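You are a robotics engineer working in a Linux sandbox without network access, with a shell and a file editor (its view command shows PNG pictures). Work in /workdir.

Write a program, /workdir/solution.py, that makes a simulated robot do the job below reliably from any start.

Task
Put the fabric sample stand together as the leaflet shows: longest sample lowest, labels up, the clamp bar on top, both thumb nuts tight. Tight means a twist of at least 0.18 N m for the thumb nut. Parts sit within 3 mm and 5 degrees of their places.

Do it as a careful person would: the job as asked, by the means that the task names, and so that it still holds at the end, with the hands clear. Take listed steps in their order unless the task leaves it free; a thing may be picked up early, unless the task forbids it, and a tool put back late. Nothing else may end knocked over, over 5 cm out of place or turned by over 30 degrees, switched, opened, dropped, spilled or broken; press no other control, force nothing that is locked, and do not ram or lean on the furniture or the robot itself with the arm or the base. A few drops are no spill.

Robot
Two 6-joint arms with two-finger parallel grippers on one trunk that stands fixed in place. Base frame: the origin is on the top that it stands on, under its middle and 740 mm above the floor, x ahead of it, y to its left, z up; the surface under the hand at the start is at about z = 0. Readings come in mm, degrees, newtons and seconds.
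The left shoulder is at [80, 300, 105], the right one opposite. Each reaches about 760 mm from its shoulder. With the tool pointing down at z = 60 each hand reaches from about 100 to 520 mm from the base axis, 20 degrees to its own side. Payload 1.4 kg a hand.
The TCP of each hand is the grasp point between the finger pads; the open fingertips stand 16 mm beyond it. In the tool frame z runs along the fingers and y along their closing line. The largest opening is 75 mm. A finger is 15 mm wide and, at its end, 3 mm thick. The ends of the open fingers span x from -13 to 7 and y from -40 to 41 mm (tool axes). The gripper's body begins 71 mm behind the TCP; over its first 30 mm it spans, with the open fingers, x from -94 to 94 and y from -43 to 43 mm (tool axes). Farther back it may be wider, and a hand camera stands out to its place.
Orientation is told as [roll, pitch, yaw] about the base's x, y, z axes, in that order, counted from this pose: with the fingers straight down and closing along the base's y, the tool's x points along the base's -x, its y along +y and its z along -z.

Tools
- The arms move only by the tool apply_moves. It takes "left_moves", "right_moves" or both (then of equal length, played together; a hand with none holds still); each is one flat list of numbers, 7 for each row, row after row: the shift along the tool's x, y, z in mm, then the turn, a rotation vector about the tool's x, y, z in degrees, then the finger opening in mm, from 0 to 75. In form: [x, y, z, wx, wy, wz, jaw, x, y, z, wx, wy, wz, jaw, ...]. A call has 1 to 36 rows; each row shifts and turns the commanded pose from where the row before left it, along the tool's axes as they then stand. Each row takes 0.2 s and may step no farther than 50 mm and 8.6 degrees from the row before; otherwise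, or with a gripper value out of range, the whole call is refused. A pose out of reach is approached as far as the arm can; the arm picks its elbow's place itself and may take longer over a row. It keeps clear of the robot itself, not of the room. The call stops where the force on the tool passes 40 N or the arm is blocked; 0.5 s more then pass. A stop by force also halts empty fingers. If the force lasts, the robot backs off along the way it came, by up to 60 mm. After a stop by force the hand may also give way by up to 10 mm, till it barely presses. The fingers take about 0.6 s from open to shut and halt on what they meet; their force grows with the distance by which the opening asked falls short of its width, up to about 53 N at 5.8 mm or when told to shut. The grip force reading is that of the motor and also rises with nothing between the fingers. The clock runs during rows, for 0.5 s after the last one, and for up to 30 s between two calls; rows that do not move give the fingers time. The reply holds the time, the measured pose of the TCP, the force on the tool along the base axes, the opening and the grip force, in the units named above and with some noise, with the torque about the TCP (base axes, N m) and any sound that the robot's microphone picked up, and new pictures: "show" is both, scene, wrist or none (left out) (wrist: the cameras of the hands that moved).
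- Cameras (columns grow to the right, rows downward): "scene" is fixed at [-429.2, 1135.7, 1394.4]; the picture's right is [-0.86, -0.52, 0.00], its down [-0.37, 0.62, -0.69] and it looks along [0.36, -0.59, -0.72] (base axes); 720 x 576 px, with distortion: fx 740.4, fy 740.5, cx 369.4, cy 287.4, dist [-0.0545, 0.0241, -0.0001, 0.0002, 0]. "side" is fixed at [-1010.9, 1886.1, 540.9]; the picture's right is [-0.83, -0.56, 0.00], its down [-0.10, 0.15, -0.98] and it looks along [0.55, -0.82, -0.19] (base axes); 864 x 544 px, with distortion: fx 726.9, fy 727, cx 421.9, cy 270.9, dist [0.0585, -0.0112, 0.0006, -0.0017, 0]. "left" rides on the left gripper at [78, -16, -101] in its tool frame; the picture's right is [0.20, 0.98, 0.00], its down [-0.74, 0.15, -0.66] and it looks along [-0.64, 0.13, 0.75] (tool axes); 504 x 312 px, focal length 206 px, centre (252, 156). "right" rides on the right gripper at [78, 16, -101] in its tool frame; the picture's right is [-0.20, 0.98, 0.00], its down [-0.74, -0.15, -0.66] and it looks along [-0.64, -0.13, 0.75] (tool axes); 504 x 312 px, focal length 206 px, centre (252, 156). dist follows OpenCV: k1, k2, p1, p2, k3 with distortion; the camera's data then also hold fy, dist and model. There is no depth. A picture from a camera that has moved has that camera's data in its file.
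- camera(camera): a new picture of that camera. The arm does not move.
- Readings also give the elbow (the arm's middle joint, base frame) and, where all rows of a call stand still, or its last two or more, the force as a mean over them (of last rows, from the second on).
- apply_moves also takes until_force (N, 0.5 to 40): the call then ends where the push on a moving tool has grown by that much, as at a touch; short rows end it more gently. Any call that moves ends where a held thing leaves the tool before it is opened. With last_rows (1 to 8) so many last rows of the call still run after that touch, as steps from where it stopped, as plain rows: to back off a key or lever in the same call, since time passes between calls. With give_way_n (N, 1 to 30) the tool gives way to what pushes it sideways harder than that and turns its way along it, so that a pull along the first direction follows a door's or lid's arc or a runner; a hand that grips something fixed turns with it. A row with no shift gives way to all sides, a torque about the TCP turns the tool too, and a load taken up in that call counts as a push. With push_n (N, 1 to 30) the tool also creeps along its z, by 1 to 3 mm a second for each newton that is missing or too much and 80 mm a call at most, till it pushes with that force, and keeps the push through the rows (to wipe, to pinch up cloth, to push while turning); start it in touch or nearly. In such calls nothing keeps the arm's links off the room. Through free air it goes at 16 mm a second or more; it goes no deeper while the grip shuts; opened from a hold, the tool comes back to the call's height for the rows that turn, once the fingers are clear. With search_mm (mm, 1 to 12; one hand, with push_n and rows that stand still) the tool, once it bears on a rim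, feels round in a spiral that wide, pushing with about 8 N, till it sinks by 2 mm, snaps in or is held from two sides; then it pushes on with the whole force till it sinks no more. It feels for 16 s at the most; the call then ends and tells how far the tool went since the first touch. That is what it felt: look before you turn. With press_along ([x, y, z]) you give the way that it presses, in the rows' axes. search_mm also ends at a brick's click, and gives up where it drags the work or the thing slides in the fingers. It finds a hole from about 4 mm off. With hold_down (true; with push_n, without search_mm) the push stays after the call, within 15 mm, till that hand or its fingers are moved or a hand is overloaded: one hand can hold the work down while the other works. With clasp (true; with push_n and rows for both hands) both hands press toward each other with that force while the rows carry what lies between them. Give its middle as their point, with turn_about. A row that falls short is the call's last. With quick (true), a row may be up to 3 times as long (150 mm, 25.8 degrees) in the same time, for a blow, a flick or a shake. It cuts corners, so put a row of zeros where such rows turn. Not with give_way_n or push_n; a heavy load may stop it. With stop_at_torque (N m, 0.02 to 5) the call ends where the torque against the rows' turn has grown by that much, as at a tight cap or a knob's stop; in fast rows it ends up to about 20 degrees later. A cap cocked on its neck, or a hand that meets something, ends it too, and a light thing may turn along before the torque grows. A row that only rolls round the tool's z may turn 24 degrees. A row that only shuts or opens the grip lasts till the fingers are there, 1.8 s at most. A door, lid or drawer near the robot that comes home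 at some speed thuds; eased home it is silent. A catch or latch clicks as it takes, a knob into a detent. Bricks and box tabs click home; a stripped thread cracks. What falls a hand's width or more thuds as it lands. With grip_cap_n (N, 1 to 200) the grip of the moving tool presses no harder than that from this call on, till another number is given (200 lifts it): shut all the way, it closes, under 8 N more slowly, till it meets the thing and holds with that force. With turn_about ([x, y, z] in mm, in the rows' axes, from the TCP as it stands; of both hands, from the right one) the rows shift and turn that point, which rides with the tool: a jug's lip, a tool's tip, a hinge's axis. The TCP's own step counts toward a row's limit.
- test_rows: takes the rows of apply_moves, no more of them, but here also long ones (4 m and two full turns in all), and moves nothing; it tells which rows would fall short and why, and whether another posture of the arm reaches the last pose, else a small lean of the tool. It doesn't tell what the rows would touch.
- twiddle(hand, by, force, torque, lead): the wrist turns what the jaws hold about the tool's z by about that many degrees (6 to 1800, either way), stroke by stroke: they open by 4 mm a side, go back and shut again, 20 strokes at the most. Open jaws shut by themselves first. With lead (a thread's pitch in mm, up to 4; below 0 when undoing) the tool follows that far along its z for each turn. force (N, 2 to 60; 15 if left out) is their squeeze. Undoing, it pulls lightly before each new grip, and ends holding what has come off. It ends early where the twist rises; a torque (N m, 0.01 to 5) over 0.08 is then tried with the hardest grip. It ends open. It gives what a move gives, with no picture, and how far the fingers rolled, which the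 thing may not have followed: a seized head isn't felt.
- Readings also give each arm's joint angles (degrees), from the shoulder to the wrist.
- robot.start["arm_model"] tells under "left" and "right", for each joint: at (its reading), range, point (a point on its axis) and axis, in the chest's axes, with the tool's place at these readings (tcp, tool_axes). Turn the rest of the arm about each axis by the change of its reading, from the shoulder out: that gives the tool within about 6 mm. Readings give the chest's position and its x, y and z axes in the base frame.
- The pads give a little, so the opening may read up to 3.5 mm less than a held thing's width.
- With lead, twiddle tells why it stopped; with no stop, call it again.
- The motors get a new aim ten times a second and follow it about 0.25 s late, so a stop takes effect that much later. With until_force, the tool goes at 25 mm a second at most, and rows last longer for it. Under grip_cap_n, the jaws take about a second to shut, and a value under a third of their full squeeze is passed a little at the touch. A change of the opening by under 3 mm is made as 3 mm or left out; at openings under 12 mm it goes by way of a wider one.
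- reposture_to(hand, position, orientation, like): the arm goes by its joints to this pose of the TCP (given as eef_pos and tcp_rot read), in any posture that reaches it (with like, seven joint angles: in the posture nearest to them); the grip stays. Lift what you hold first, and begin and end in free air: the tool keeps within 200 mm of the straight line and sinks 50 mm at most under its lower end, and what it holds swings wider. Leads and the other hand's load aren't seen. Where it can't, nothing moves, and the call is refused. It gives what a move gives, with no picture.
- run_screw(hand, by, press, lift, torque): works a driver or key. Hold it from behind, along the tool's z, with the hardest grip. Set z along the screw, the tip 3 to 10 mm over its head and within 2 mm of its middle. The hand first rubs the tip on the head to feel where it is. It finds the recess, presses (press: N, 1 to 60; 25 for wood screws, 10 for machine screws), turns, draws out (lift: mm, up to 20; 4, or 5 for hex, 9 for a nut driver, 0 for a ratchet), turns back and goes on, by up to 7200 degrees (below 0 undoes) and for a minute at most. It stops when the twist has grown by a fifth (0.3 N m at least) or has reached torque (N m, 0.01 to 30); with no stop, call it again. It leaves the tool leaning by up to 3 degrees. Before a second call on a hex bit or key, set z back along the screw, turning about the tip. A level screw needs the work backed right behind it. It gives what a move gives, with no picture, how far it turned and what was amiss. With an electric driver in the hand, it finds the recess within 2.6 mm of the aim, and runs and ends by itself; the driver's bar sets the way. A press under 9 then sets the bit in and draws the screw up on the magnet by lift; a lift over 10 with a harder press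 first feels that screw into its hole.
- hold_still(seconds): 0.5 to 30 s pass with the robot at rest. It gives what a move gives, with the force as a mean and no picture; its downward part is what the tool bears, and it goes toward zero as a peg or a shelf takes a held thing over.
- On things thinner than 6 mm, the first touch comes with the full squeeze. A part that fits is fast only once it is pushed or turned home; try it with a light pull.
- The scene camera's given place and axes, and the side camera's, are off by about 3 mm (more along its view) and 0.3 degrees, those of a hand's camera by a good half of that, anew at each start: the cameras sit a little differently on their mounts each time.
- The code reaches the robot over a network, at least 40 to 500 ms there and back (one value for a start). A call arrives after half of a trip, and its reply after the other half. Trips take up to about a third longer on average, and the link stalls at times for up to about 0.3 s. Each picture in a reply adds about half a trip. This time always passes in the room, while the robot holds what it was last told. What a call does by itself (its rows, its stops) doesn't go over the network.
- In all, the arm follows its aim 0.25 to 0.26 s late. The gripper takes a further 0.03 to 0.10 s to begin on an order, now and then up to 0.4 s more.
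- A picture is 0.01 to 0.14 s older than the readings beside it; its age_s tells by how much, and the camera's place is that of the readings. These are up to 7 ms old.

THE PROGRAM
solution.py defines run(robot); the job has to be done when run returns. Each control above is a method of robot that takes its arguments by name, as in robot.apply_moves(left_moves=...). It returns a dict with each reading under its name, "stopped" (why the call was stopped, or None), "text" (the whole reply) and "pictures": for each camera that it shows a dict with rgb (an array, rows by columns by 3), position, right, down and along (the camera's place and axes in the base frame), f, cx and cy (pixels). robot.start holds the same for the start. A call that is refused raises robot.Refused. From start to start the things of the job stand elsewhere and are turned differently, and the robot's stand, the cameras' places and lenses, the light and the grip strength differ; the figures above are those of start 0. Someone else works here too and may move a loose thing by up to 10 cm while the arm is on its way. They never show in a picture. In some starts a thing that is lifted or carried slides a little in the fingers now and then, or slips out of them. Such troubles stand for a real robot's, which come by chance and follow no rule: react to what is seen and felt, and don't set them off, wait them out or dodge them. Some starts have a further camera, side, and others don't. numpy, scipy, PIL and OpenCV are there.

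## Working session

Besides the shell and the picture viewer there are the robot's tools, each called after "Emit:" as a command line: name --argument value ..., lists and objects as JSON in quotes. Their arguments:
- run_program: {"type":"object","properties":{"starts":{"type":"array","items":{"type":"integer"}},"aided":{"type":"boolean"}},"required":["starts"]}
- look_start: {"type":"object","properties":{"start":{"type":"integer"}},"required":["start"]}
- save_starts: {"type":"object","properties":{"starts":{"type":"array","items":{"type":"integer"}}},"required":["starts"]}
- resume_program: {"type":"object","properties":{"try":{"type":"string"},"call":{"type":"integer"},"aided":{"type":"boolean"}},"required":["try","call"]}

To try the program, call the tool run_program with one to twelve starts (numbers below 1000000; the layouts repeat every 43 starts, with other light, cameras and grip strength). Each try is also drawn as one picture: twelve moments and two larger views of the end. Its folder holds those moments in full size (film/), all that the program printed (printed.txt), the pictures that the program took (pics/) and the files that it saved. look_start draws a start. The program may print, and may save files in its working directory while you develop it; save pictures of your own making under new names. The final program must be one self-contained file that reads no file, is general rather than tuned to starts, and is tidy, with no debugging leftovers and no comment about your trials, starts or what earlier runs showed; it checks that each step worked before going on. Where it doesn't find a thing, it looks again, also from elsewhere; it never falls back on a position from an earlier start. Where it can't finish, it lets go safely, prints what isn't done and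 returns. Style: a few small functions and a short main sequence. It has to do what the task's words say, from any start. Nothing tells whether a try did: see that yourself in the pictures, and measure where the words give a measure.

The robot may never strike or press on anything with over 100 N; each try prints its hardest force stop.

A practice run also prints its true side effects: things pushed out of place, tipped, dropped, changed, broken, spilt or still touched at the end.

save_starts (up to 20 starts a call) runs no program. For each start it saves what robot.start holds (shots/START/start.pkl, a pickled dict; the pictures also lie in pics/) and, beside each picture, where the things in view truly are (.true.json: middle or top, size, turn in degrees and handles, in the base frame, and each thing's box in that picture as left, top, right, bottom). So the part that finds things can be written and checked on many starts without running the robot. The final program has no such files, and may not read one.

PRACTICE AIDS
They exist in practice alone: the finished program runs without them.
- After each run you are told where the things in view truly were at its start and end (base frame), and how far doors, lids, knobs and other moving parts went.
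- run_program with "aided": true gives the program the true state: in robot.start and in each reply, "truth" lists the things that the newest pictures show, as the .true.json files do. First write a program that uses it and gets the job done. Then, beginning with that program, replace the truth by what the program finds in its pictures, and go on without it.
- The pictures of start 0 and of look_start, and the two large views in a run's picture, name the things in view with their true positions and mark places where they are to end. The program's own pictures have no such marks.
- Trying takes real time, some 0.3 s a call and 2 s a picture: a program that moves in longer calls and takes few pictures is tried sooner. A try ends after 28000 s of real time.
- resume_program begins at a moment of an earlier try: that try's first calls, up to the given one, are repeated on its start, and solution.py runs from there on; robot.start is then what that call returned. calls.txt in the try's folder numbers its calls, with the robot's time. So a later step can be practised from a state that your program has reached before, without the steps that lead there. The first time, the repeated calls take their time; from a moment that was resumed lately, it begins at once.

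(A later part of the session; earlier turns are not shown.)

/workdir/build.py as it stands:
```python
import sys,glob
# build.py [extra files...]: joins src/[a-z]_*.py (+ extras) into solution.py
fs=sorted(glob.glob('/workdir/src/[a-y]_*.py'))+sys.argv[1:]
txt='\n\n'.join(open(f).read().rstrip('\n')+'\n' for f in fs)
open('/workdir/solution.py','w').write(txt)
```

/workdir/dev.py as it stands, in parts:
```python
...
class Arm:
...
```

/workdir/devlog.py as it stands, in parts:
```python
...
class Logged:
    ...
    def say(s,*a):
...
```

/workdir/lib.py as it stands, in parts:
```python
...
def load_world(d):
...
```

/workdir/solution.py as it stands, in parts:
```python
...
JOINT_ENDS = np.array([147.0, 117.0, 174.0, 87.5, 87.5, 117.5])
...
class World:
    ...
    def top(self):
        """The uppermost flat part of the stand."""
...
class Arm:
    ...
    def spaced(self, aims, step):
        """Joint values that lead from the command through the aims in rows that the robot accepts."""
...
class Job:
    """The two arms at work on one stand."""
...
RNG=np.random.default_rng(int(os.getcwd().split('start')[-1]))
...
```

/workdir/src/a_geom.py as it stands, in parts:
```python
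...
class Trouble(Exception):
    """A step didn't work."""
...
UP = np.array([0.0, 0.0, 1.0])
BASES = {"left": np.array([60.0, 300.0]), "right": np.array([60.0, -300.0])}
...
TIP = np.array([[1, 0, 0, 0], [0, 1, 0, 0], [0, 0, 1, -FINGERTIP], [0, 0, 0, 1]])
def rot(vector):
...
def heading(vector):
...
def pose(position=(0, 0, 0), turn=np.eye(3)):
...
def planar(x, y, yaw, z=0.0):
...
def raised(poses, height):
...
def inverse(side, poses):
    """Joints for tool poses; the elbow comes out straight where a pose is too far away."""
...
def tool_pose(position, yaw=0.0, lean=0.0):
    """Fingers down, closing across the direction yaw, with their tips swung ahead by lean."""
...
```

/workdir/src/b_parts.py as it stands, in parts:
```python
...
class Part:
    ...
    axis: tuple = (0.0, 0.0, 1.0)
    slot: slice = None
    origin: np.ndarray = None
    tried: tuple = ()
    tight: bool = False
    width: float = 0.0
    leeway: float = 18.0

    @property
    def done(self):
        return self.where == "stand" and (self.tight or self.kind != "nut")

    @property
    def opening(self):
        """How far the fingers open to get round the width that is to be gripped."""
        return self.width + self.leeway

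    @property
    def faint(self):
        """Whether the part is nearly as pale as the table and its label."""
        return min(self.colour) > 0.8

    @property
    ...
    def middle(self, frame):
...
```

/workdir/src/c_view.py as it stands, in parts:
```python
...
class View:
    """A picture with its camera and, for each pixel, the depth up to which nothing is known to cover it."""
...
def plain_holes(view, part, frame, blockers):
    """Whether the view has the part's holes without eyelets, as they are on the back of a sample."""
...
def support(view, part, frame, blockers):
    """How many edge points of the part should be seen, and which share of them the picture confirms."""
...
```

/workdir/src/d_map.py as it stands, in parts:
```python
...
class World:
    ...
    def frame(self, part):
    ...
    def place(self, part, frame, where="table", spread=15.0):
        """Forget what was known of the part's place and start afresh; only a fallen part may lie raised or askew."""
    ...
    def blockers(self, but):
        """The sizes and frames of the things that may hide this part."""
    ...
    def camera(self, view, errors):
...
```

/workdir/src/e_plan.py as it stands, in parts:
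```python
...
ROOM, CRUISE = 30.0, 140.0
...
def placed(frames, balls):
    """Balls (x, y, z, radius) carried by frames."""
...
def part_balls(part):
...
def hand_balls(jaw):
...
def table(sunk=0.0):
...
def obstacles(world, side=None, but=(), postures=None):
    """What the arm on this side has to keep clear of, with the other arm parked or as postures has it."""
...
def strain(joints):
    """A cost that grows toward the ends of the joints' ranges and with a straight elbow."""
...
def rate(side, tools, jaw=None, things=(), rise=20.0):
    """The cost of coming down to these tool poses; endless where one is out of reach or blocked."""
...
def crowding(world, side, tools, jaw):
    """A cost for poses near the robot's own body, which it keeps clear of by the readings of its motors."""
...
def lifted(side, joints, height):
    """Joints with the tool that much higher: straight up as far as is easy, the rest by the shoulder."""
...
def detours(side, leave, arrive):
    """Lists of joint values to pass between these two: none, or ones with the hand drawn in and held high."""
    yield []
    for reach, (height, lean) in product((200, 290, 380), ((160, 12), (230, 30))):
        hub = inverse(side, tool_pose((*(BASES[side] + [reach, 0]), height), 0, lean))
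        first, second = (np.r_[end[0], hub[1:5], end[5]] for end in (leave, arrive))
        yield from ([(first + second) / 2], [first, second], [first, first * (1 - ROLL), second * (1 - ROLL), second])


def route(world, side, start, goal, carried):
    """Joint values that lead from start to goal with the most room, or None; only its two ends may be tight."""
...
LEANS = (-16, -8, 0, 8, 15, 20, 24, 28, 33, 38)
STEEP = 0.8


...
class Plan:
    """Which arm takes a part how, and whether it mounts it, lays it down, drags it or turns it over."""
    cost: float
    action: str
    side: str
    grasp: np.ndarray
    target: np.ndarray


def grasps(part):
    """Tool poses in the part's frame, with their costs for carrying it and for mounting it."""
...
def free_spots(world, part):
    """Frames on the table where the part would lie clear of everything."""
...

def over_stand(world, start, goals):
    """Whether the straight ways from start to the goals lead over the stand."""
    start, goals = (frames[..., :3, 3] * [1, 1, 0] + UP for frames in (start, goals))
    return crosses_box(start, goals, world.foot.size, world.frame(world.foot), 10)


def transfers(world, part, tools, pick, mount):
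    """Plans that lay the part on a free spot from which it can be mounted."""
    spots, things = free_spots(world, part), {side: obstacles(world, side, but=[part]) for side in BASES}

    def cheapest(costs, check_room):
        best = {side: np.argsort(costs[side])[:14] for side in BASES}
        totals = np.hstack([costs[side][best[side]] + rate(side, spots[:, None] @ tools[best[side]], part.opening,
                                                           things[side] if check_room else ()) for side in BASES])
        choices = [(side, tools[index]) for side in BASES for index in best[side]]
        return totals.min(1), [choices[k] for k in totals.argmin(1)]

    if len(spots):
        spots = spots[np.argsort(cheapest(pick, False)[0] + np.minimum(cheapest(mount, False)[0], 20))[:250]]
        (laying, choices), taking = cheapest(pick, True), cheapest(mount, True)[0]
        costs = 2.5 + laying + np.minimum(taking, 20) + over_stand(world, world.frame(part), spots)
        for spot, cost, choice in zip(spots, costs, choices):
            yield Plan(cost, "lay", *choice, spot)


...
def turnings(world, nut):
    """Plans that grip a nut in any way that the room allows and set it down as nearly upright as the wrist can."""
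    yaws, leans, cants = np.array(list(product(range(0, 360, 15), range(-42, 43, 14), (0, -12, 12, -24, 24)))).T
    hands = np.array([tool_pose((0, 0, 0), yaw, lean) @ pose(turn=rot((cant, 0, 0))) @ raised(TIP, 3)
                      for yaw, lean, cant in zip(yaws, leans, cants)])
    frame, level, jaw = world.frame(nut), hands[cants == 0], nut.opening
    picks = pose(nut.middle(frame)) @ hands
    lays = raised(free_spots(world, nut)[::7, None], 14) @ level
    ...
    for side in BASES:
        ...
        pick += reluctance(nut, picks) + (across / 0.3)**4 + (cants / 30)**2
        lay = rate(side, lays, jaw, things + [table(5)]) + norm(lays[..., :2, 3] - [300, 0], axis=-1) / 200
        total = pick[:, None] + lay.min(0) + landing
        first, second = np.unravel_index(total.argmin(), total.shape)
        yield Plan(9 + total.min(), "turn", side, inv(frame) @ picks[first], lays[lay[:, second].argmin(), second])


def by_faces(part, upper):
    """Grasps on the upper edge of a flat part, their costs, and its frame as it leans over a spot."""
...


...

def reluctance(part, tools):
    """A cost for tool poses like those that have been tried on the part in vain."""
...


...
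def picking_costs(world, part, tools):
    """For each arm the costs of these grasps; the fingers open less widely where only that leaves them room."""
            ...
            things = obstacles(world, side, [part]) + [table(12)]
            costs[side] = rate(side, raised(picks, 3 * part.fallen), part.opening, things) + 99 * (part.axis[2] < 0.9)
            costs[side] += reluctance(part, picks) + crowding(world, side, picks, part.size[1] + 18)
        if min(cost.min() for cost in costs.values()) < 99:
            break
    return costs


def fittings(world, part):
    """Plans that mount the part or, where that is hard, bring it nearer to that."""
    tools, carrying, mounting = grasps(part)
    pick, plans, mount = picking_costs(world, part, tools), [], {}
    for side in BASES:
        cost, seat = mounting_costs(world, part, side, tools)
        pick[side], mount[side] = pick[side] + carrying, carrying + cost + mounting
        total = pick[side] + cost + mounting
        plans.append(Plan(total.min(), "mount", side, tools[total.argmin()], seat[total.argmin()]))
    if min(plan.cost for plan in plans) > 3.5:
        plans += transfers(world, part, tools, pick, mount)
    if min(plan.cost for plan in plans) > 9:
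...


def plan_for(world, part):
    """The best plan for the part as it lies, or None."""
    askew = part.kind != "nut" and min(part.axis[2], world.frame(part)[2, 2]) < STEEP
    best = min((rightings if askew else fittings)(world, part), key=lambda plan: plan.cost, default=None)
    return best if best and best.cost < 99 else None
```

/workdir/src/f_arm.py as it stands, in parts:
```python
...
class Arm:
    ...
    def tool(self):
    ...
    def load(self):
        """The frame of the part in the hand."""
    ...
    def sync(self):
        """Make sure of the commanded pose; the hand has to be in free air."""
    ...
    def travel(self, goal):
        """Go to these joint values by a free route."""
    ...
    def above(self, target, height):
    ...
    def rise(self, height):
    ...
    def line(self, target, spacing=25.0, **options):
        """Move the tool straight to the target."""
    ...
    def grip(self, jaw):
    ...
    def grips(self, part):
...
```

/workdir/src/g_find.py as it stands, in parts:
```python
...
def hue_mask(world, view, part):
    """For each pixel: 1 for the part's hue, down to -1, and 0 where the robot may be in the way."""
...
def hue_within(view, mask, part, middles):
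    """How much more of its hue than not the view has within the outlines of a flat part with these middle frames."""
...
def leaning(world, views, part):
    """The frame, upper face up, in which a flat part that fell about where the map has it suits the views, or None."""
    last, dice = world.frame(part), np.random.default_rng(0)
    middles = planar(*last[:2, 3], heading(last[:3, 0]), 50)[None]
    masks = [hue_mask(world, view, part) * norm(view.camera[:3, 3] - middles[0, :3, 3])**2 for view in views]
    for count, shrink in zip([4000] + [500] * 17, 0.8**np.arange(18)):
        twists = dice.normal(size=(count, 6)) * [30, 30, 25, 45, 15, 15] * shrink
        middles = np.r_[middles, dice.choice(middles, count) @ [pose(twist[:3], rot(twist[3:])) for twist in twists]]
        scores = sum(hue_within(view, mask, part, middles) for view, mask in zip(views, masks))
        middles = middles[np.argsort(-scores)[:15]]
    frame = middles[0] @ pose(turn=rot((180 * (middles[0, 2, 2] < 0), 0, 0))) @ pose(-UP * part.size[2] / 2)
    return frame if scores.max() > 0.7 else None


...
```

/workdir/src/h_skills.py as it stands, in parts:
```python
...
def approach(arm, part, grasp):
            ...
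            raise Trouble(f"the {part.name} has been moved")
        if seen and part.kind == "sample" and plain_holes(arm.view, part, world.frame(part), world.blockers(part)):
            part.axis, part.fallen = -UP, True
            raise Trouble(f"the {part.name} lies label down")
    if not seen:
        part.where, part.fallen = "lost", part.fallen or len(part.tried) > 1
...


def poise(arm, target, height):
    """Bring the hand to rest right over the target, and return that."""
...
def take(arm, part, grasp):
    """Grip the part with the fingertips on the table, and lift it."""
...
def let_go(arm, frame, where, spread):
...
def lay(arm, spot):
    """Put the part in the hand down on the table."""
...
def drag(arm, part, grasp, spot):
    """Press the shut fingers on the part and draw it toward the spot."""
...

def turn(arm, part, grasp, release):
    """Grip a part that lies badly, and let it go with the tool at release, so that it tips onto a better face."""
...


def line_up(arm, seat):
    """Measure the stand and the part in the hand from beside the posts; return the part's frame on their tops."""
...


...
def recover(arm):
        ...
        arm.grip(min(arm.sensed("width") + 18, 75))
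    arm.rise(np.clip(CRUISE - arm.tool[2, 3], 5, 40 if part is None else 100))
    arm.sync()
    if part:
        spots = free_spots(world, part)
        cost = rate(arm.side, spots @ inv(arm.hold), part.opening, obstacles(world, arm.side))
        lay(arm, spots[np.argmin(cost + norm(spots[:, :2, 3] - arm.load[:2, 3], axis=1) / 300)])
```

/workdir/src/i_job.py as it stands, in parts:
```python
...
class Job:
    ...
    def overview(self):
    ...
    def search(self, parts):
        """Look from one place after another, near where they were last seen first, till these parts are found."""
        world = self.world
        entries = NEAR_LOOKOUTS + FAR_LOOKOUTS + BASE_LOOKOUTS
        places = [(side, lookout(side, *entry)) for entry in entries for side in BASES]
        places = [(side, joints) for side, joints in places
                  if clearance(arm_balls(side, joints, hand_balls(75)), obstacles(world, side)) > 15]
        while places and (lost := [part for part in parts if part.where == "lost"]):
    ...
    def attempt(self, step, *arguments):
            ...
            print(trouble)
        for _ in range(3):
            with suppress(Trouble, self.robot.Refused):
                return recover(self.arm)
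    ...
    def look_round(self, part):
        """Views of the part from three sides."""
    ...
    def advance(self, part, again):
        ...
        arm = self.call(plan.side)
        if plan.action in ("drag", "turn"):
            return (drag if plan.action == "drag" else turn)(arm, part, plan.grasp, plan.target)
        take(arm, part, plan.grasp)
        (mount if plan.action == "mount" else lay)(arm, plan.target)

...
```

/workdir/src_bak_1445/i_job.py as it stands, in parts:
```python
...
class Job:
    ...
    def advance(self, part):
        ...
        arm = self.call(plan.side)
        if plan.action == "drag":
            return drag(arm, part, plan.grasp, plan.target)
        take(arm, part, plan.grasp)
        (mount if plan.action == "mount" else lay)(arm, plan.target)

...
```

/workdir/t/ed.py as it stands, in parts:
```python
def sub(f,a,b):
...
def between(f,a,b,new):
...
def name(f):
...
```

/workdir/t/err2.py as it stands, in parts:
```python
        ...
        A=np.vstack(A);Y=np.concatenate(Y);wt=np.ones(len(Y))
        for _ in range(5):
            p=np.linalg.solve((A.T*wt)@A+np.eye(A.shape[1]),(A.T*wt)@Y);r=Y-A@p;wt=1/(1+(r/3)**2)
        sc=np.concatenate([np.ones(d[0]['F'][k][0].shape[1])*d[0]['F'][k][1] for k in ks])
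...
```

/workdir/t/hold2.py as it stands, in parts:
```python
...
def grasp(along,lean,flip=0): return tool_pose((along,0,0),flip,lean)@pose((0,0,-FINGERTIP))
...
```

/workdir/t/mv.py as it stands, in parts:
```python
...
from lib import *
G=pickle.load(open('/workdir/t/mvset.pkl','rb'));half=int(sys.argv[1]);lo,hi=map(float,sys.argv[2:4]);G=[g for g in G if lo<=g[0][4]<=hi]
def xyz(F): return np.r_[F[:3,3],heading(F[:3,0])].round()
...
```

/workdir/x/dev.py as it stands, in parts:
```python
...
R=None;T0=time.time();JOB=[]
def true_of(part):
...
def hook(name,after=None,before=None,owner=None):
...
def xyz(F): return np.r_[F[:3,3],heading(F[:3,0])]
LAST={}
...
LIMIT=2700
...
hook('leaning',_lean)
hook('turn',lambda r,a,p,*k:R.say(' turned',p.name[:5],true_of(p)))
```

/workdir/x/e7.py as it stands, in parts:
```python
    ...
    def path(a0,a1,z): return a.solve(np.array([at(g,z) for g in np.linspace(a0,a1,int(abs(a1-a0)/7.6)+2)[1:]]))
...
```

```bash
cd /workdir && export OMP_NUM_THREADS=1 OPENBLAS_NUM_THREADS=1; cat > t/lean2.py <<'E'
import sys,re;sys.path.insert(0,'/workdir')
from lib import *
np.set_printoptions(precision=0)
def load_l(f):
    d=pickle.load(open(f,'rb'));w=load_world(d['world']);vs=[]
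    for x in d['views']:
        x['picture']['rgb']=cv2.imdecode(x['picture']['rgb'],-1);v=View(x['name'],x['picture']);v.camera=x['camera'];v.free=np.float32(cv2.imdecode(x['free'],-1));vs.append(v)
    return w,vs,w.parts[d['part']],d['truth']
tilt=lambda F:np.degrees(np.arccos(min(1,abs(F[2,2]))))
if __name__=='__main__':
  seen={}
  for f in sorted(glob.glob('runs/041_*/l0*.pkl')):
    w,vs,p,T=load_l(f)
    if not T: continue
    k=(f[14:17],str(T));seen[k]=seen.get(k,0)+1
    if seen[k]>(2 if T[0][2]%180 else 1) or int(f[14:17])%4//2!=int(sys.argv[1]): continue
    F=leaning(w,vs,p);M=w.frame(p);mid=pose(UP*p.size[2]/2);c=np.array(T[0][0]);t=min(T[0][2],180-T[0][2])
    ref=np.r_[M[:2,3],50]
    masks=[hue_mask(w,v,p)*norm(v.camera[:3,3]-ref)**2 for v in vs]
    sc=lambda F:sum(hue_within(v,m,p,(F@mid)[None])[0] for v,m in zip(vs,masks))
    sup=lambda F:[support(v,p,F,w.blockers(p)) for v in vs[1:]]
    S=lambda F:sum(a*b for a,b in sup(F))/max(1,sum(a for a,b in sup(F)))
    print(f[14:17],f[-8:-4],p.name[:4],p.where[0],'t',t,f'map err {norm(p.middle(M)-c):.0f} {tilt(M)-t:.0f} sc {sc(M):.2f} sup {S(M):.2f}',*([] if F is None else [f'| fit err {norm(p.middle(F)-c):.0f} {tilt(F)-t:.0f} sc {sc(F):.2f} ratio {sc(M)/sc(F):.2f}']),flush=True)
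E
(python3 t/lean2.py 0 > /tmp/a0 & python3 t/lean2.py 1 > /tmp/a1; wait); cat /tmp/a0 /tmp/a1 | sort -k20 -n
```

```text
559 0125 yell t t 27 map err 1 -0 sc 2.20 sup 0.98 | fit err 3 3 sc 2.44 ratio 0.90
559 0171 red  t t 21 map err 1 -0 sc 1.43 sup 0.94 | fit err 4 9 sc 1.69 ratio 0.85
559 0186 red  t t 21 map err 1 0 sc 1.59 sup 0.98 | fit err 4 10 sc 1.87 ratio 0.85
561 0054 teal t t 0 map err 2 0 sc 1.74 sup 1.00 | fit err 2 3 sc 1.83 ratio 0.95
561 0073 teal t t 0 map err 2 0 sc 1.89 sup 1.00 | fit err 2 1 sc 1.96 ratio 0.96
561 0105 teal t t 0 map err 1 0 sc 0.62 sup 1.00 | fit err 4 66 sc 0.84 ratio 0.73
561 0123 teal t t 0 map err 1 0 sc 1.25 sup 0.99 | fit err 2 4 sc 1.38 ratio 0.91
561 0145 teal t t 0 map err 1 0 sc 1.97 sup 1.00 | fit err 2 7 sc 2.05 ratio 0.96
561 0241 gree t t 41 map err 1 -1 sc 2.03 sup 0.83 | fit err 13 2 sc 2.20 ratio 0.92
561 0252 gree t t 41 map err 1 0 sc 1.26 sup 0.73 | fit err 3 2 sc 1.41 ratio 0.90
563 0028 navy t t 0 map err 1 0 sc 1.83 sup 1.00 | fit err 5 3 sc 2.00 ratio 0.92
563 0052 navy t t 0 map err 2 0 sc 1.72 sup 1.00 | fit err 7 2 sc 1.95 ratio 0.89
563 0130 gree t t 24 map err 1 0 sc 1.40 sup 0.98 | fit err 3 9 sc 1.53 ratio 0.92
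563 0145 gree t t 24 map err 1 0 sc 1.28 sup 0.96 | fit err 2 5 sc 1.50 ratio 0.85
563 0163 gree t t 24 map err 2 0 sc 1.70 sup 0.98 | fit err 2 2 sc 1.79 ratio 0.95
563 0187 gree t t 0 map err 1 0 sc 1.43 sup 1.00 | fit err 1 3 sc 1.54 ratio 0.93
563 0219 gree t t 0 map err 1 1 sc 1.02 sup 0.98 | fit err 11 2 sc 1.24 ratio 0.82
563 0251 yell t t 0 map err 1 0 sc 1.69 sup 0.90 | fit err 3 2 sc 1.86 ratio 0.91
565 0048 navy t t 56 map err 1 1 sc 1.24 sup 0.81 | fit err 4 -13 sc 1.38 ratio 0.90
565 0067 navy t t 0 map err 3 0 sc 1.41 sup 0.95 | fit err 4 11 sc 1.55 ratio 0.91
565 0122 teal t t 90 map err 25 -89 sc 0.10 sup 0.32 | fit err 2 -1 sc 2.23 ratio 0.05
565 0143 teal t t 0 map err 3 0 sc 1.92 sup 0.98 | fit err 3 3 sc 2.05 ratio 0.93
565 0208 gree t t 34 map err 2 -5 sc 1.59 sup 0.62 | fit err 5 4 sc 1.83 ratio 0.87
565 0219 gree t t 34 map err 3 0 sc 1.96 sup 0.97 | fit err 5 3 sc 2.16 ratio 0.91
565 0269 yell t t 67 map err 3 1 sc 1.61 sup 0.94 | fit err 3 -13 sc 1.80 ratio 0.89
565 0288 yell t t 0 map err 3 0 sc 1.48 sup 0.94 | fit err 3 1 sc 1.56 ratio 0.95
565 0356 beig t t 62 map err 2 0 sc 1.17 sup 0.90 | fit err 9 -20 sc 1.40 ratio 0.84
565 0367 beig t t 62 map err 3 -0 sc 0.74 sup 0.84 | fit err 5 -5 sc 0.88 ratio 0.84
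567 0143 yell t t 33 map err 1 -0 sc 1.26 sup 0.97 | fit err 1 7 sc 1.39 ratio 0.91
567 0154 yell t t 33 map err 1 -1 sc 1.61 sup 0.98 | fit err 2 4 sc 1.79 ratio 0.90
569 0044 navy t t 0 map err 24 7 sc 1.24 sup 0.33 | fit err 4 6 sc 2.29 ratio 0.54
569 0075 navy t t 0 map err 2 0 sc 2.07 sup 0.70 | fit err 3 2 sc 2.14 ratio 0.97
569 0142 teal t t 24 map err 2 -0 sc 1.72 sup 0.94 | fit err 2 5 sc 1.89 ratio 0.91
569 0250 red  t t 68 map err 6 -19 sc 0.95 sup 0.58 | fit err 5 -5 sc 1.36 ratio 0.69
569 0271 red  t t 0 map err 1 0 sc 1.27 sup 0.98 | fit err 10 1 sc 1.47 ratio 0.86
569 0324 beig t t 68 map err 25 -63 sc -0.06 sup 0.36 | fit err 2 -7 sc 1.14 ratio -0.06
569 0343 beig t t 0 map err 2 0 sc 1.62 sup 0.90 | fit err 7 9 sc 1.83 ratio 0.89
569 0408 grey t t 32 map err 2 -1 sc 2.10 sup 0.99 | fit err 4 14 sc 2.34 ratio 0.90
569 0417 grey t t 32 map err 2 -3 sc 2.36 sup 0.87 | fit err 7 10 sc 2.59 ratio 0.91
571 0043 navy t t 14 map err 3 -8 sc 1.46 sup 0.63 | fit err 2 2 sc 1.72 ratio 0.85
571 0058 navy t t 14 map err 3 -8 sc 1.46 sup 0.60 | fit err 2 4 sc 1.71 ratio 0.85
571 0091 navy t t 0 map err 2 0 sc 1.13 sup 1.00 | fit err 2 2 sc 1.22 ratio 0.93
571 0121 navy t t 0 map err 1 0 sc 1.70 sup 1.00 | fit err 4 3 sc 1.82 ratio 0.93
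571 0145 navy t t 0 map err 2 0 sc 1.60 sup 1.00 | fit err 2 7 sc 1.66 ratio 0.97
571 0180 navy t t 0 map err 2 0 sc 1.50 sup 1.00 | fit err 2 3 sc 1.57 ratio 0.96
571 0215 navy t t 0 map err 2 0 sc 1.59 sup 1.00 | fit err 3 4 sc 1.65 ratio 0.96
571 0250 navy t t 0 map err 3 0 sc 1.59 sup 1.00 | fit err 1 4 sc 1.67 ratio 0.95
574 0102 teal t t 26 map err 1 -0 sc 2.34 sup 0.98 | fit err 3 2 sc 2.49 ratio 0.94
574 0115 teal t t 26 map err 1 -0 sc 1.41 sup 0.97 | fit err 3 6 sc 1.55 ratio 0.91
577 0056 navy t t 0 map err 15 35 sc 1.17 sup 0.35 | fit err 16 2 sc 1.97 ratio 0.59
577 0089 navy t t 0 map err 2 0 sc 1.44 sup 0.37 | fit err 10 3 sc 1.80 ratio 0.80
577 0198 teal l t 29 map err 112 -29 sc -2.01 sup 0.24 | fit err 7 7 sc 0.90 ratio -2.25
577 0211 teal t t 29 map err 2 -0 sc 0.85 sup 0.88 | fit err 6 9 sc 1.14 ratio 0.74
581 0048 navy t t 62 map err 5 -27 sc 0.65 sup 0.69 | fit err 9 -1 sc 1.25 ratio 0.52
588 0091 teal t t 0 map err 4 0 sc 1.75 sup 1.00 | fit err 2 6 sc 1.89 ratio 0.92
588 0121 gree t t 0 map err 2 0 sc 1.91 sup 0.98 | fit err 15 1 sc 2.29 ratio 0.83
588 0140 gree t t 14 map err 2 -0 sc 1.45 sup 0.89 | fit err 3 6 sc 1.67 ratio 0.87
588 0172 yell t t 0 map err 3 0 sc 1.66 sup 0.98 | fit err 3 10 sc 1.82 ratio 0.91
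588 0196 yell t t 0 map err 3 0 sc 1.53 sup 0.98 | fit err 4 3 sc 1.64 ratio 0.93
588 0282 beig t t 27 map err 3 -0 sc 1.41 sup 0.76 | fit err 8 14 sc 1.63 ratio 0.86
588 0293 beig t t 27 map err 4 -1 sc 0.86 sup 0.68 | fit err 13 15 sc 1.26 ratio 0.68
594 0043 navy t t 27 map err 1 -1 sc 1.83 sup 0.84 | fit err 3 1 sc 1.91 ratio 0.96
594 0077 teal t t 0 map err 2 0 sc 2.03 sup 0.97 | fit err 1 7 sc 2.09 ratio 0.97
```

```bash
cd /workdir && cat t/ed.py && cat > /tmp/e1.py <<'E'
import sys;sys.path.insert(0,'/workdir/t')
from ed import *
between('e','def by_faces(part, upper):','def reluctance(part, tools):','''def on_edge(part, upper):
    """The frame, in that of a spot, of a flat part that leans over it with the edge on this side raised."""
    edge = np.array([0, upper * part.size[1] / 2, 0])
    return pose(-edge, rot((upper * 52, 0, 0))) @ pose(edge)


def rightings(world, part):
    """Plans that take a steeply leaning flat part by the faces at its upper edge and tip it onto a free spot."""
    frame, reach = world.frame(part), part.size[0] / 2 - 20
    upper, part.width, part.leeway = np.sign(frame[2, 1]), part.size[2], 26.0
    options = np.array(list(product(np.linspace(-reach, reach, 11), (12, 22), (0, 14), (0, 180), range(-28, 43, 14))))
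    tools = np.array([pose((along, upper * (part.size[1] / 2 - depth), part.width / 2), rot((upper * (cant - 90), 0, 0)))
                      @ tool_pose((0, 0, 0), yaw, lean) @ TIP for along, depth, cant, yaw, lean in options])
    spots, picks = free_spots(world, part) @ on_edge(part, upper), frame @ tools
    for side in BASES if len(spots) else ():
        things = obstacles(world, side, [part]) + [table(12)]
        cost = rate(side, picks, part.opening, things) + crowding(world, side, picks, part.opening)
        cost += reluctance(part, picks) + (options - [0, 22, 0, 0, 0])**2 @ np.array([60, 12, 14, np.inf, 50])**-2
        for index in np.argsort(cost)[:16]:
            total = rate(side, spots @ tools[index], part.opening, things) + remoteness(spots)
            yield Plan(cost[index] + total.min(), "turn", side, tools[index], spots[total.argmin()])


''')
sub('e','''def over_stand(world, start, goals):''','''def remoteness(frames):
    """A cost for places far from the middle of the table."""
    return norm(frames[..., :2, 3] - [300, 0], axis=-1) / 200


def flipping_costs(world, part, side, tools):
    """For each grasp the cost of standing the part past upright on its far end, and its frame there."""
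    spots, things = free_spots(world, part)[::3], obstacles(world, side, [part]) + [table()]
    costs, frames = np.full(len(tools), np.inf), np.zeros_like(tools)
    alongs = (tools @ inv(TIP))[:, 0, 3]
    for index in np.flatnonzero(np.abs(alongs) > part.size[0] / 2 - 13) if len(spots) else ():
        end = np.sign(alongs[index])
        half = end * part.size[0] / 2
        tipped = spots @ pose((0.8 * half, 0, 0), rot((0, -end * 112, 0))) @ pose((half, 0, -part.size[2]))
        cost = rate(side, tipped @ tools[index], part.opening, things) + remoteness(spots)
        costs[index], frames[index] = cost.min(), tipped[cost.argmin()]
    return costs, frames


def over_stand(world, start, goals):''')
sub('e',"norm(lays[..., :2, 3] - [300, 0], axis=-1) / 200","remoteness(lays)")
sub('e','''        yield Plan(9 + total.min(), "turn", side, inv(frame) @ picks[first], lays[lay[:, second].argmin(), second])''',
'''        grasp = inv(frame) @ picks[first]
        yield Plan(9 + total.min(), "turn", side, grasp, lays[lay[:, second].argmin(), second] @ inv(grasp))''')
sub('e','''            costs[side] = rate(side, raised(picks, 3 * part.fallen), part.opening, things) + 99 * (part.axis[2] < 0.9)
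            costs[side] += reluctance(part, picks) + crowding(world, side, picks, part.size[1] + 18)
''','''            costs[side] = rate(side, raised(picks, 3 * part.fallen), part.opening, things) + reluctance(part, picks)
            costs[side] += crowding(world, side, picks, part.size[1] + 18) + 99 * (part.kind == "nut" and part.upset)
''')
between('e','def fittings(world, part):','    if min(plan.cost for plan in plans) > 3.5:','''def fittings(world, part):
    """Plans that mount the part, or flip it if it lies label down, or else bring it nearer to that."""
    tools, carrying, mounting = grasps(part)
    pick, plans, finish = picking_costs(world, part, tools), [], {}
    action, costs = ("flip", flipping_costs) if part.kind == "sample" and part.upset else ("mount", mounting_costs)
    for side in BASES:
        cost, targets = costs(world, part, side, tools)
        finish[side] = cost + (carrying + mounting) * (action == "mount")
        total, pick[side] = pick[side] + finish[side], pick[side] + carrying
        plans.append(Plan(total.min(), action, side, tools[total.argmin()], targets[total.argmin()]))
''')
sub('e',"transfers(world, part, tools, pick, mount)\n    if","transfers(world, part, tools, pick, finish)\n    if")
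sub('e','''def transfers(world, part, tools, pick, mount):
    """Plans that lay the part on a free spot from which it can be mounted."""''','''def transfers(world, part, tools, pick, finish):
    """Plans that lay the part on a free spot from which it can be taken by a grasp that suits the next step."""''')
sub('e',"cheapest(mount, False)","cheapest(finish, False)")
sub('e',"cheapest(mount, True)","cheapest(finish, True)")
sub('e','''    askew = part.kind != "nut" and min(part.axis[2], world.frame(part)[2, 2]) < STEEP
    best = min((rightings if askew else fittings)(world, part), key=lambda plan: plan.cost, default=None)
    return best if best and best.cost < 99 else None''','''    tilt = np.degrees(np.arccos(min(1, world.frame(part)[2, 2]))) * (part.kind != "nut")
    for plans in [fittings] if tilt < 30 else [fittings, rightings] if tilt < 45 else [rightings, fittings]:
        best = min(plans(world, part), key=lambda plan: plan.cost, default=None)
        if best and best.cost < 99:
            return best
    return None''')
sub('e',"STEEP = 0.8\n","")
sub('e','"""Which arm takes a part how, and whether it mounts it, lays it down, drags it or turns it over."""','"""Which arm takes a part how, and whether it mounts, lays, drags, turns or flips it to the target."""')
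sub('b','''    @property
    def opening(self):''','''    @property
    def upset(self):
        """Whether it is known to lie on the wrong face."""
        return self.axis[2] < 0.9

    @property
    def opening(self):''')
sub('h','''        if seen and part.kind == "sample" and plain_holes(arm.view, part, world.frame(part), world.blockers(part)):
            part.axis, part.fallen = -UP, True
            raise Trouble(f"the {part.name} lies label down")
''','''        if seen and part.kind == "sample" and not part.upset:
            if plain_holes(arm.view, part, world.frame(part), world.blockers(part)):
                part.axis = -UP
                raise Trouble(f"the {part.name} lies label down")
''')
between('h','def turn(arm, part, grasp, release):','def line_up(arm, seat):','''def seize(arm, part, grasp):
    """Grip a part that lies badly where the map has it, and lift it."""
    arm.jaw, target = part.opening, arm.world.frame(part) @ grasp
    part.tried += (target,)
    arm.travel(arm.above(target @ pose(-30 * UP), 25))
    poise(arm, target @ pose(-30 * UP), 0)
    arm.line(target, spacing=5)
    arm.grip(0)
    if not arm.grips(part):
        raise Trouble(f"the fingers didn't close on the {part.name} as they should")
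    arm.part, arm.hold, part.where, part.tried = part, inv(grasp), "hand", ()
    arm.rise(40)


def tip_over(arm, leaning):
    """Set the part in the hand down in this frame, from which it tips onto a better face."""
    part, release = arm.part, leaning @ inv(arm.hold)
    arm.rise(max(5, release[2, 3] - arm.tool[2, 3]))
    arm.travel(arm.above(release, 40))
    arm.line(raised(release, 12))
    arm.line(raised(release, -4), spacing=5)
    part.fallen, part.axis = True, UP
    let_go(arm, planar(*part.middle(arm.load)[:2], heading(arm.load[:3, 0])), "table", 10.0)
    arm.rise(40)


''')
sub('h','''    arm.rise(np.clip(CRUISE - arm.tool[2, 3], 5, 40 if part is None else 100))
    arm.sync()
    if part:
        spots = free_spots(world, part)
        cost = rate(arm.side, spots @ inv(arm.hold), part.opening, obstacles(world, arm.side))
        lay(arm, spots[np.argmin(cost + norm(spots[:, :2, 3] - arm.load[:2, 3], axis=1) / 300)])''','''    arm.rise(np.clip(CRUISE - arm.tool[2, 3], 5, 40 if part is None else 100))
    arm.sync()
    if part:
        by_faces = part.width == part.size[2]
        spots = free_spots(world, part) @ (on_edge(part, np.sign(inv(arm.hold)[1, 3])) if by_faces else pose())
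        cost = rate(arm.side, spots @ inv(arm.hold), part.opening, obstacles(world, arm.side))
        cost += norm(spots[:, :2, 3] - arm.load[:2, 3], axis=1) / 300
        (tip_over if by_faces else lay)(arm, spots[cost.argmin()])''')
sub('i','''        if plan.action in ("drag", "turn"):
            return (drag if plan.action == "drag" else turn)(arm, part, plan.grasp, plan.target)
        take(arm, part, plan.grasp)
        (mount if plan.action == "mount" else lay)(arm, plan.target)''','''        if plan.action == "drag":
            return drag(arm, part, plan.grasp, plan.target)
        (seize if plan.action == "turn" else take)(arm, part, plan.grasp)
        {"mount": mount, "lay": lay, "turn": tip_over, "flip": tip_over}[plan.action](arm, plan.target)''')
sub('i','''        world = self.world
        frame = leaning(world, [self.overview(), *self.look_round(part)], part)
        if part.fallen and frame is not None:
            if part.where == "lost" or min(frame[2, 2], world.frame(part)[2, 2]) < STEEP:
                world.place(part, frame, spread=8.0)''','''        frame = leaning(self.world, [self.overview(), *self.look_round(part)], part)
        if part.fallen and frame is not None:
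            self.world.place(part, frame, spread=8.0)''')
sub('i',"for _ in range(3):\n            with suppress","for _ in range(5):\n            with suppress")
sub('g','''    """The frame, upper face up, in which a flat part that fell about where the map has it suits the views, or None."""
    last, dice = world.frame(part), np.random.default_rng(0)
''','''    """A frame, upper face up, in which a fallen flat part suits the views much better than on the map, or None."""
    last, dice = world.frame(part) @ pose(UP * part.size[2] / 2), np.random.default_rng(0)
''')
sub('g','''    for count, shrink in zip(''','''
    def scores(middles):
        return sum(hue_within(view, mask, part, middles) for view, mask in zip(views, masks))

    for count, shrink in zip(''')
sub('g','''        scores = sum(hue_within(view, mask, part, middles) for view, mask in zip(views, masks))
        middles = middles[np.argsort(-scores)[:15]]
''','''        middles = middles[np.argsort(-scores(middles))[:15]]
''')
sub('g','''    return frame if scores.max() > 0.7 else None''','''    return frame if scores(middles)[0] > max(0.7, 1.42 * scores(last[None])[0] * (part.where != "lost")) else None''')
E
python3 /tmp/e1.py; awk 'length>120{print FILENAME": "FNR}' src/*; cat > t/flip.py <<'E'
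import sys;sys.path.insert(0,'/workdir');sys.path.insert(0,'/workdir/t')
from lean2 import *
for name in sys.argv[1:]:
    s,n=name.split(':');w,vs,p,T=load_l(f'runs/041_start{s}/l{int(n):04d}.pkl')
    if T[0][2]>100 or T[0][2]==0: p.axis=-UP
    p.tried=();w.postures=dict(w.parked)
    for k in range(3):
        t=time.time();pl=plan_for(w,p)
        if pl is None: print(name,p.name,T,'None');break
        print(name,p.name[:5],T[0][2],pl.action,pl.side,round(float(pl.cost),1),(pl.grasp@inv(TIP))[:3,3],'to',pl.target[:3,3],f'{time.time()-t:.1f}s',end=' ')
        if pl.action in('flip','turn'):
            q=inverse(pl.side,w.frame(p)@pl.grasp);rel=pl.target@pl.grasp;g=inverse(pl.side,rel)
            q=lifted(pl.side,lifted(pl.side,q,40),max(5,rel[2,3]-50));p.where='hand'
            r=route(w,pl.side,q,lifted(pl.side,g,40),np.r_[hand_balls(p.width),placed(inv(pl.grasp),part_balls(p))])
            print('route',r and len(r),q,g);break
        print()
        if pl.action=='mount': break
        p.fallen=False;w.place(p,pl.target,spread=1.)
E
export OMP_NUM_THREADS=1 OPENBLAS_NUM_THREADS=1; (python3 t/flip.py 559:186 561:241 561:86 563:28 563:145 563:251 565:356 567:143 569:408 > /tmp/a0 2>&1 & python3 t/flip.py 571:58 571:121 571:158 574:115 577:211 588:282 588:172 594:77 565:48 565:269 > /tmp/a1 2>&1; wait); cat /tmp/a0 /tmp/a1
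```

```text
def sub(f,a,b):
    f=name(f);s=open(f).read();assert s.count(a)==1,(f,a,s.count(a));open(f,'w').write(s.replace(a,b))
def between(f,a,b,new):
    f=name(f);s=open(f).read();i=s.index(a);j=s.index(b,i) if b else len(s);open(f,'w').write(s[:i]+new+s[j:])
def name(f):
    import glob
    return f if '/' in f else glob.glob(f'/workdir/src/{f}_*.py')[0]
src/e_plan.py: 372
559:186 red s 159 flip left 3.7 [-71.   0.   0.] to [305. 165.  80.] 6.6s route 4 [-66.  34.  59.  78.  48.  65.] [-78.   5. 135.  66.  72. -63.]
561:241 green 41 mount left 2.0 [6. 0. 0.] to [18.  0. 36.] 0.1s 
561:86 teal  180 flip left 1.7 [-102.    0.    0.] to [421. 100. 109.] 2.9s route 4 [-79. -12. 102.  79.  16. -82.] [-56. -12. 152. -60.  55.  -9.]
563:28 navy  0 flip right 1.4 [113.   0.   0.] to [495. 277. 119.] 2.0s route None [ 12.   7.  75.  77.  -0. -11.] [ 50.  46.  87. -65.   9.  -4.]
563:145 green 156 flip left 1.7 [92.  0.  0.] to [ 480. -258.   99.] 3.0s route 5 [-18.  26.  60.  76. -23.  23.] [-59.  48.  92. -74.  18.  -7.]
563:251 yello 0 flip right 2.8 [82.  0.  0.] to [223. 421.  90.] 2.3s route 4 [ 26.  35.  50.  76.  -4. -33.] [ 76.  64.  74. -79.   3.  -2.]
565:356 beige 62 mount left 5.2 [-36.   0.   0.] to [50.  0. 60.] 7.4s 
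567:143 yello 147 flip left 4.1 [82.  0.  0.] to [ 526. -180.   90.] 4.0s route 5 [-15.  40.  45.  75. -32.  17.] [-49.  46. 103. -81.   8.  -3.]
569:408 grey  32 lay left 5.0 [0. 0. 0.] to [390.  50.   0.] 3.4s 
569:408 grey  32 mount right 0.3 [-12.   0.   0.] to [60.  0. 68.] 0.1s 
571:58 navy  166 lay right 6.9 [-25.   0.   0.] to [165.  75.   0.] 4.3s 
571:58 navy  166 flip left 0.8 [-113.    0.    0.] to [ 372. -171.  119.] 2.4s route 4 [-80.   5.  77.  76.   3. -20.] [-76.  26. 115. -75.  54. -20.]
571:121 navy  180 flip right 1.2 [113.   0.   0.] to [195. 227. 119.] 2.6s route None [ 24.  10.  72.  78.   3. -24.] [ 86.  10. 134. -70. -26.   7.]
571:158 navy  180 flip right 1.2 [113.   0.   0.] to [220. 252. 119.] 2.8s route None [ 16.   4.  79.  77.   5. -37.] [ 83.  15. 127. -67. -22.   6.]
574:115 teal  154 flip left 2.2 [102.   0.   0.] to [ 518. -194.  109.] 2.7s route 5 [-11.  31.  49.  76. -25.  10.] [-59.  47.  92. -76.  36. -17.]
577:211 teal  151 flip right 4.5 [-102.    0.    0.] to [ 543. -301.  109.] 4.4s route 1 [-14.  -8.  97.  77.  46.  51.] [-28.  32.  81.  60.  74. -97.]
588:282 beige 153 flip right 1.7 [-60.   0.   0.] to [271.   8.  70.] 2.4s route 4 [ 64.  10. 100.  31. -23. -64.] [ 22.  31. 104.  72.  72. -62.]
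588:172 yello 0 flip right 2.9 [-82.   0.   0.] to [412.  25.  90.] 2.0s route 1 [ 75.  25.  69.  79. -16.  88.] [ 67.  19. 131. -76. -67.  14.]
594:77 teal  0 flip left 1.0 [102.   0.   0.] to [ 418. -144.  109.] 2.7s route 5 [ 1. 13. 71. 78. -2. 15.] [-68.  26. 119. -75.  46. -15.]
565:48 navy  56 turn left 1.4 [0. 3. 4.] to [131. 102.  20.] 1.9s route 4 [-42.  29.  80.  38. -16.  46.] [-50.  15. 117.  70. -35. -52.]
565:269 yello 67 turn left 2.1 [-29.  13.   4.] to [315.  15.  20.] 3.9s route 4 [-44.  48.  42.  74. -15.  47.] [-32.  10. 122.  25. -32.  38.]
```

```bash
cd /workdir && cat > /tmp/e2.py <<'E'
import sys;sys.path.insert(0,'/workdir/t')
from ed import *
sub('e',"product((200, 290, 380), ((160, 12), (230, 30)))","product((200, 290, 380), ((160, 12), (230, 30), (400, 70)))")
sub('e','''    tools = np.array([pose((along, upper * (part.size[1] / 2 - depth), part.width / 2), rot((upper * (cant - 90), 0, 0)))
''','''    tools = np.array([pose((along, upper * (edge - depth), part.width / 2), rot((upper * (cant - 90), 0, 0)))
''')
sub('e',"    frame, reach = world.frame(part), part.size[0] / 2 - 20\n","    frame, reach, edge = world.frame(part), part.size[0] / 2 - 20, part.size[1] / 2\n")
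E
python3 /tmp/e2.py; export OMP_NUM_THREADS=1 OPENBLAS_NUM_THREADS=1; python3 t/flip.py 563:28 571:121 571:158; python3 - <<'E'
from lib import *
for reach in (200,290,380):
  for h,l in ((160,12),(230,30),(400,70),(380,80),(350,70)):
    q=inverse('left',tool_pose((60+reach,300,h),0,l));print(reach,h,l,q,strain(q))
E
```

```text
563:28 navy  0 flip right 1.4 [113.   0.   0.] to [495. 277. 119.] 2.3s route 4 [ 12.   7.  75.  77.  -0. -11.] [ 50.  46.  87. -65.   9.  -4.]
571:121 navy  180 flip right 1.2 [113.   0.   0.] to [195. 227. 119.] 1.9s route 4 [ 24.  10.  72.  78.   3. -24.] [ 86.  10. 134. -70. -26.   7.]
571:158 navy  180 flip right 1.2 [113.   0.   0.] to [220. 252. 119.] 2.2s route 4 [ 16.   4.  79.  77.   5. -37.] [ 83.  15. 127. -67. -22.   6.]
200 160 12 [  0.   -16.49 109.76  74.73  -0.     0.  ] 0.015071403476932954
200 230 30 [  0.   -27.8  102.78  75.02  -0.     0.  ] 0.023023501288064976
200 400 70 [  0.   -38.92  85.06  63.85  -0.     0.  ] 0.0
200 380 80 [  0.   -51.73 104.35  47.37  -0.     0.  ] 0.0
200 350 70 [  0.   -47.78 102.32  55.45  -0.     0.  ] 0.0
290 160 12 [ 0.    2.9  92.8  72.31 -0.    0.  ] 0.0
290 230 30 [ 0.   -9.97 91.62 68.35 -0.    0.  ] 0.0
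290 400 70 [  0.   -26.09  83.9   52.19  -0.     0.  ] 0.0
290 380 80 [  0.   -37.62 104.66  32.96  -0.     0.  ] 0.0
290 350 70 [  0.   -33.34 101.22  42.12  -0.     0.  ] 0.0
380 160 12 [ 0.   24.05 66.42 77.53 -0.    0.  ] 0.16226565199453416
380 230 30 [ 0.    9.63 72.08 68.29 -0.    0.  ] 0.0
380 400 70 [  0.   -10.23  75.03  45.2   -0.     0.  ] 0.0
380 380 80 [  0.   -20.93  97.99  22.94  -0.     0.  ] 0.0
380 350 70 [  0.   -16.52  93.08  33.44  -0.     0.  ] 0.0
```

```bash
cd /workdir && cat > /tmp/e3.py <<'E'
import sys;sys.path.insert(0,'/workdir/t')
from ed import *
sub('e',"for reach, (height, lean) in product((200, 290, 380), ((160, 12), (230, 30), (400, 70))):","for (height, lean), reach in product(((160, 12), (230, 30), (400, 70)), (200, 290, 380)):")
sub('/workdir/x/dev.py',"hook('turn',lambda r,a,p,*k:R.say(' turned',p.name[:5],true_of(p)))","hook('tip_over',lambda r,a,*k:R.say(' turned',LAST['tp'].name[:5],true_of(LAST['tp'])),lambda a,*k:LAST.update(tp=a.part))")
E
python3 /tmp/e3.py; cat > x/exp_mix.py <<'E'
import os
START=int(os.getcwd().split('start')[-1]);RNG=np.random.default_rng(START)
BUDGET={};FUSE=[None];LIMIT=2500;NUTS=START%3==0
def faked(arm,part):
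    R.say('   fell',true_of(part));R.troubles-=1
    arm.reply=dict(arm.reply);arm.reply[arm.side+'_width']=0.
    raise Trouble('dropped '+part.name[:5])
_thread=thread
def thread(arm,top,doubt,taps):
    part=arm.part
    if not NUTS and BUDGET.setdefault(part.name,int(RNG.random()<0.75)):
        BUDGET[part.name]-=1
        off=[RNG.uniform(-8,8),RNG.choice([-1,1])*RNG.uniform(6,26),RNG.uniform(4,22)]
        arm.line(top@planar(*off[:2],RNG.uniform(-4,4),off[2])@inv(arm.hold),rest=2)
        R.say('DROP',part.name,xyz(arm.load),np.array(off))
        arm.jaw=70.;arm.play([arm.aim],rest=4);faked(arm,part)
    return _thread(arm,top,doubt,taps)
_take=take
def take(arm,part,grasp):
    FUSE[0]=int(RNG.integers(3,30)) if NUTS and BUDGET.setdefault(part.name,3) else None
    _take(arm,part,grasp)
_seize=seize
def seize(*a): FUSE[0]=None;_seize(*a)
_play=Arm.play
def play(arm,aims,step=45.0,rest=1):
    if arm.part and FUSE[0] is not None:
        rows=arm.spaced(np.clip([*aims,*[aims[-1]]*rest],-JOINT_ENDS,JOINT_ENDS),step)
        if len(rows)>FUSE[0]:
            k,FUSE[0]=FUSE[0],None;BUDGET[arm.part.name]-=1
            _play(arm,rows[:max(k,1)],step,0)
            if arm.tool[2,3]>110 and RNG.random()<0.8:
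                _play(arm,[arm.aim+[0,0,0,-RNG.uniform(0,30),RNG.uniform(-50,50),0]])
            R.say('DROP',arm.part.name,xyz(arm.load))
            arm.jaw=70.;_play(arm,[arm.aim],rest=3);faked(arm,arm.part)
        FUSE[0]-=len(rows)
    _play(arm,aims,step,rest)
Arm.play=play
def tighten(arm,nut):
    nut.tight=True;R.say('SKIP tighten',true_of(nut))
_assemble=Job.assemble
def assemble(j,part):
    if NUTS!=(part.kind=='nut'): return
    R.troubles=0
    _assemble(j,part)
    R.say('DONE',part.name,true_of(part))
Job.assemble=assemble
_print=print
def print(*a): pass
E
python3 build.py x/dev.py x/exp_mix.py && python3 -m py_compile solution.py && python3 -m pyflakes solution.py 2>/dev/null | head; grep -n "^run\|^main\|def run" solution.py
```

```text
2001:def run(robot):
2075:main=run
2076:def run(robot):
```

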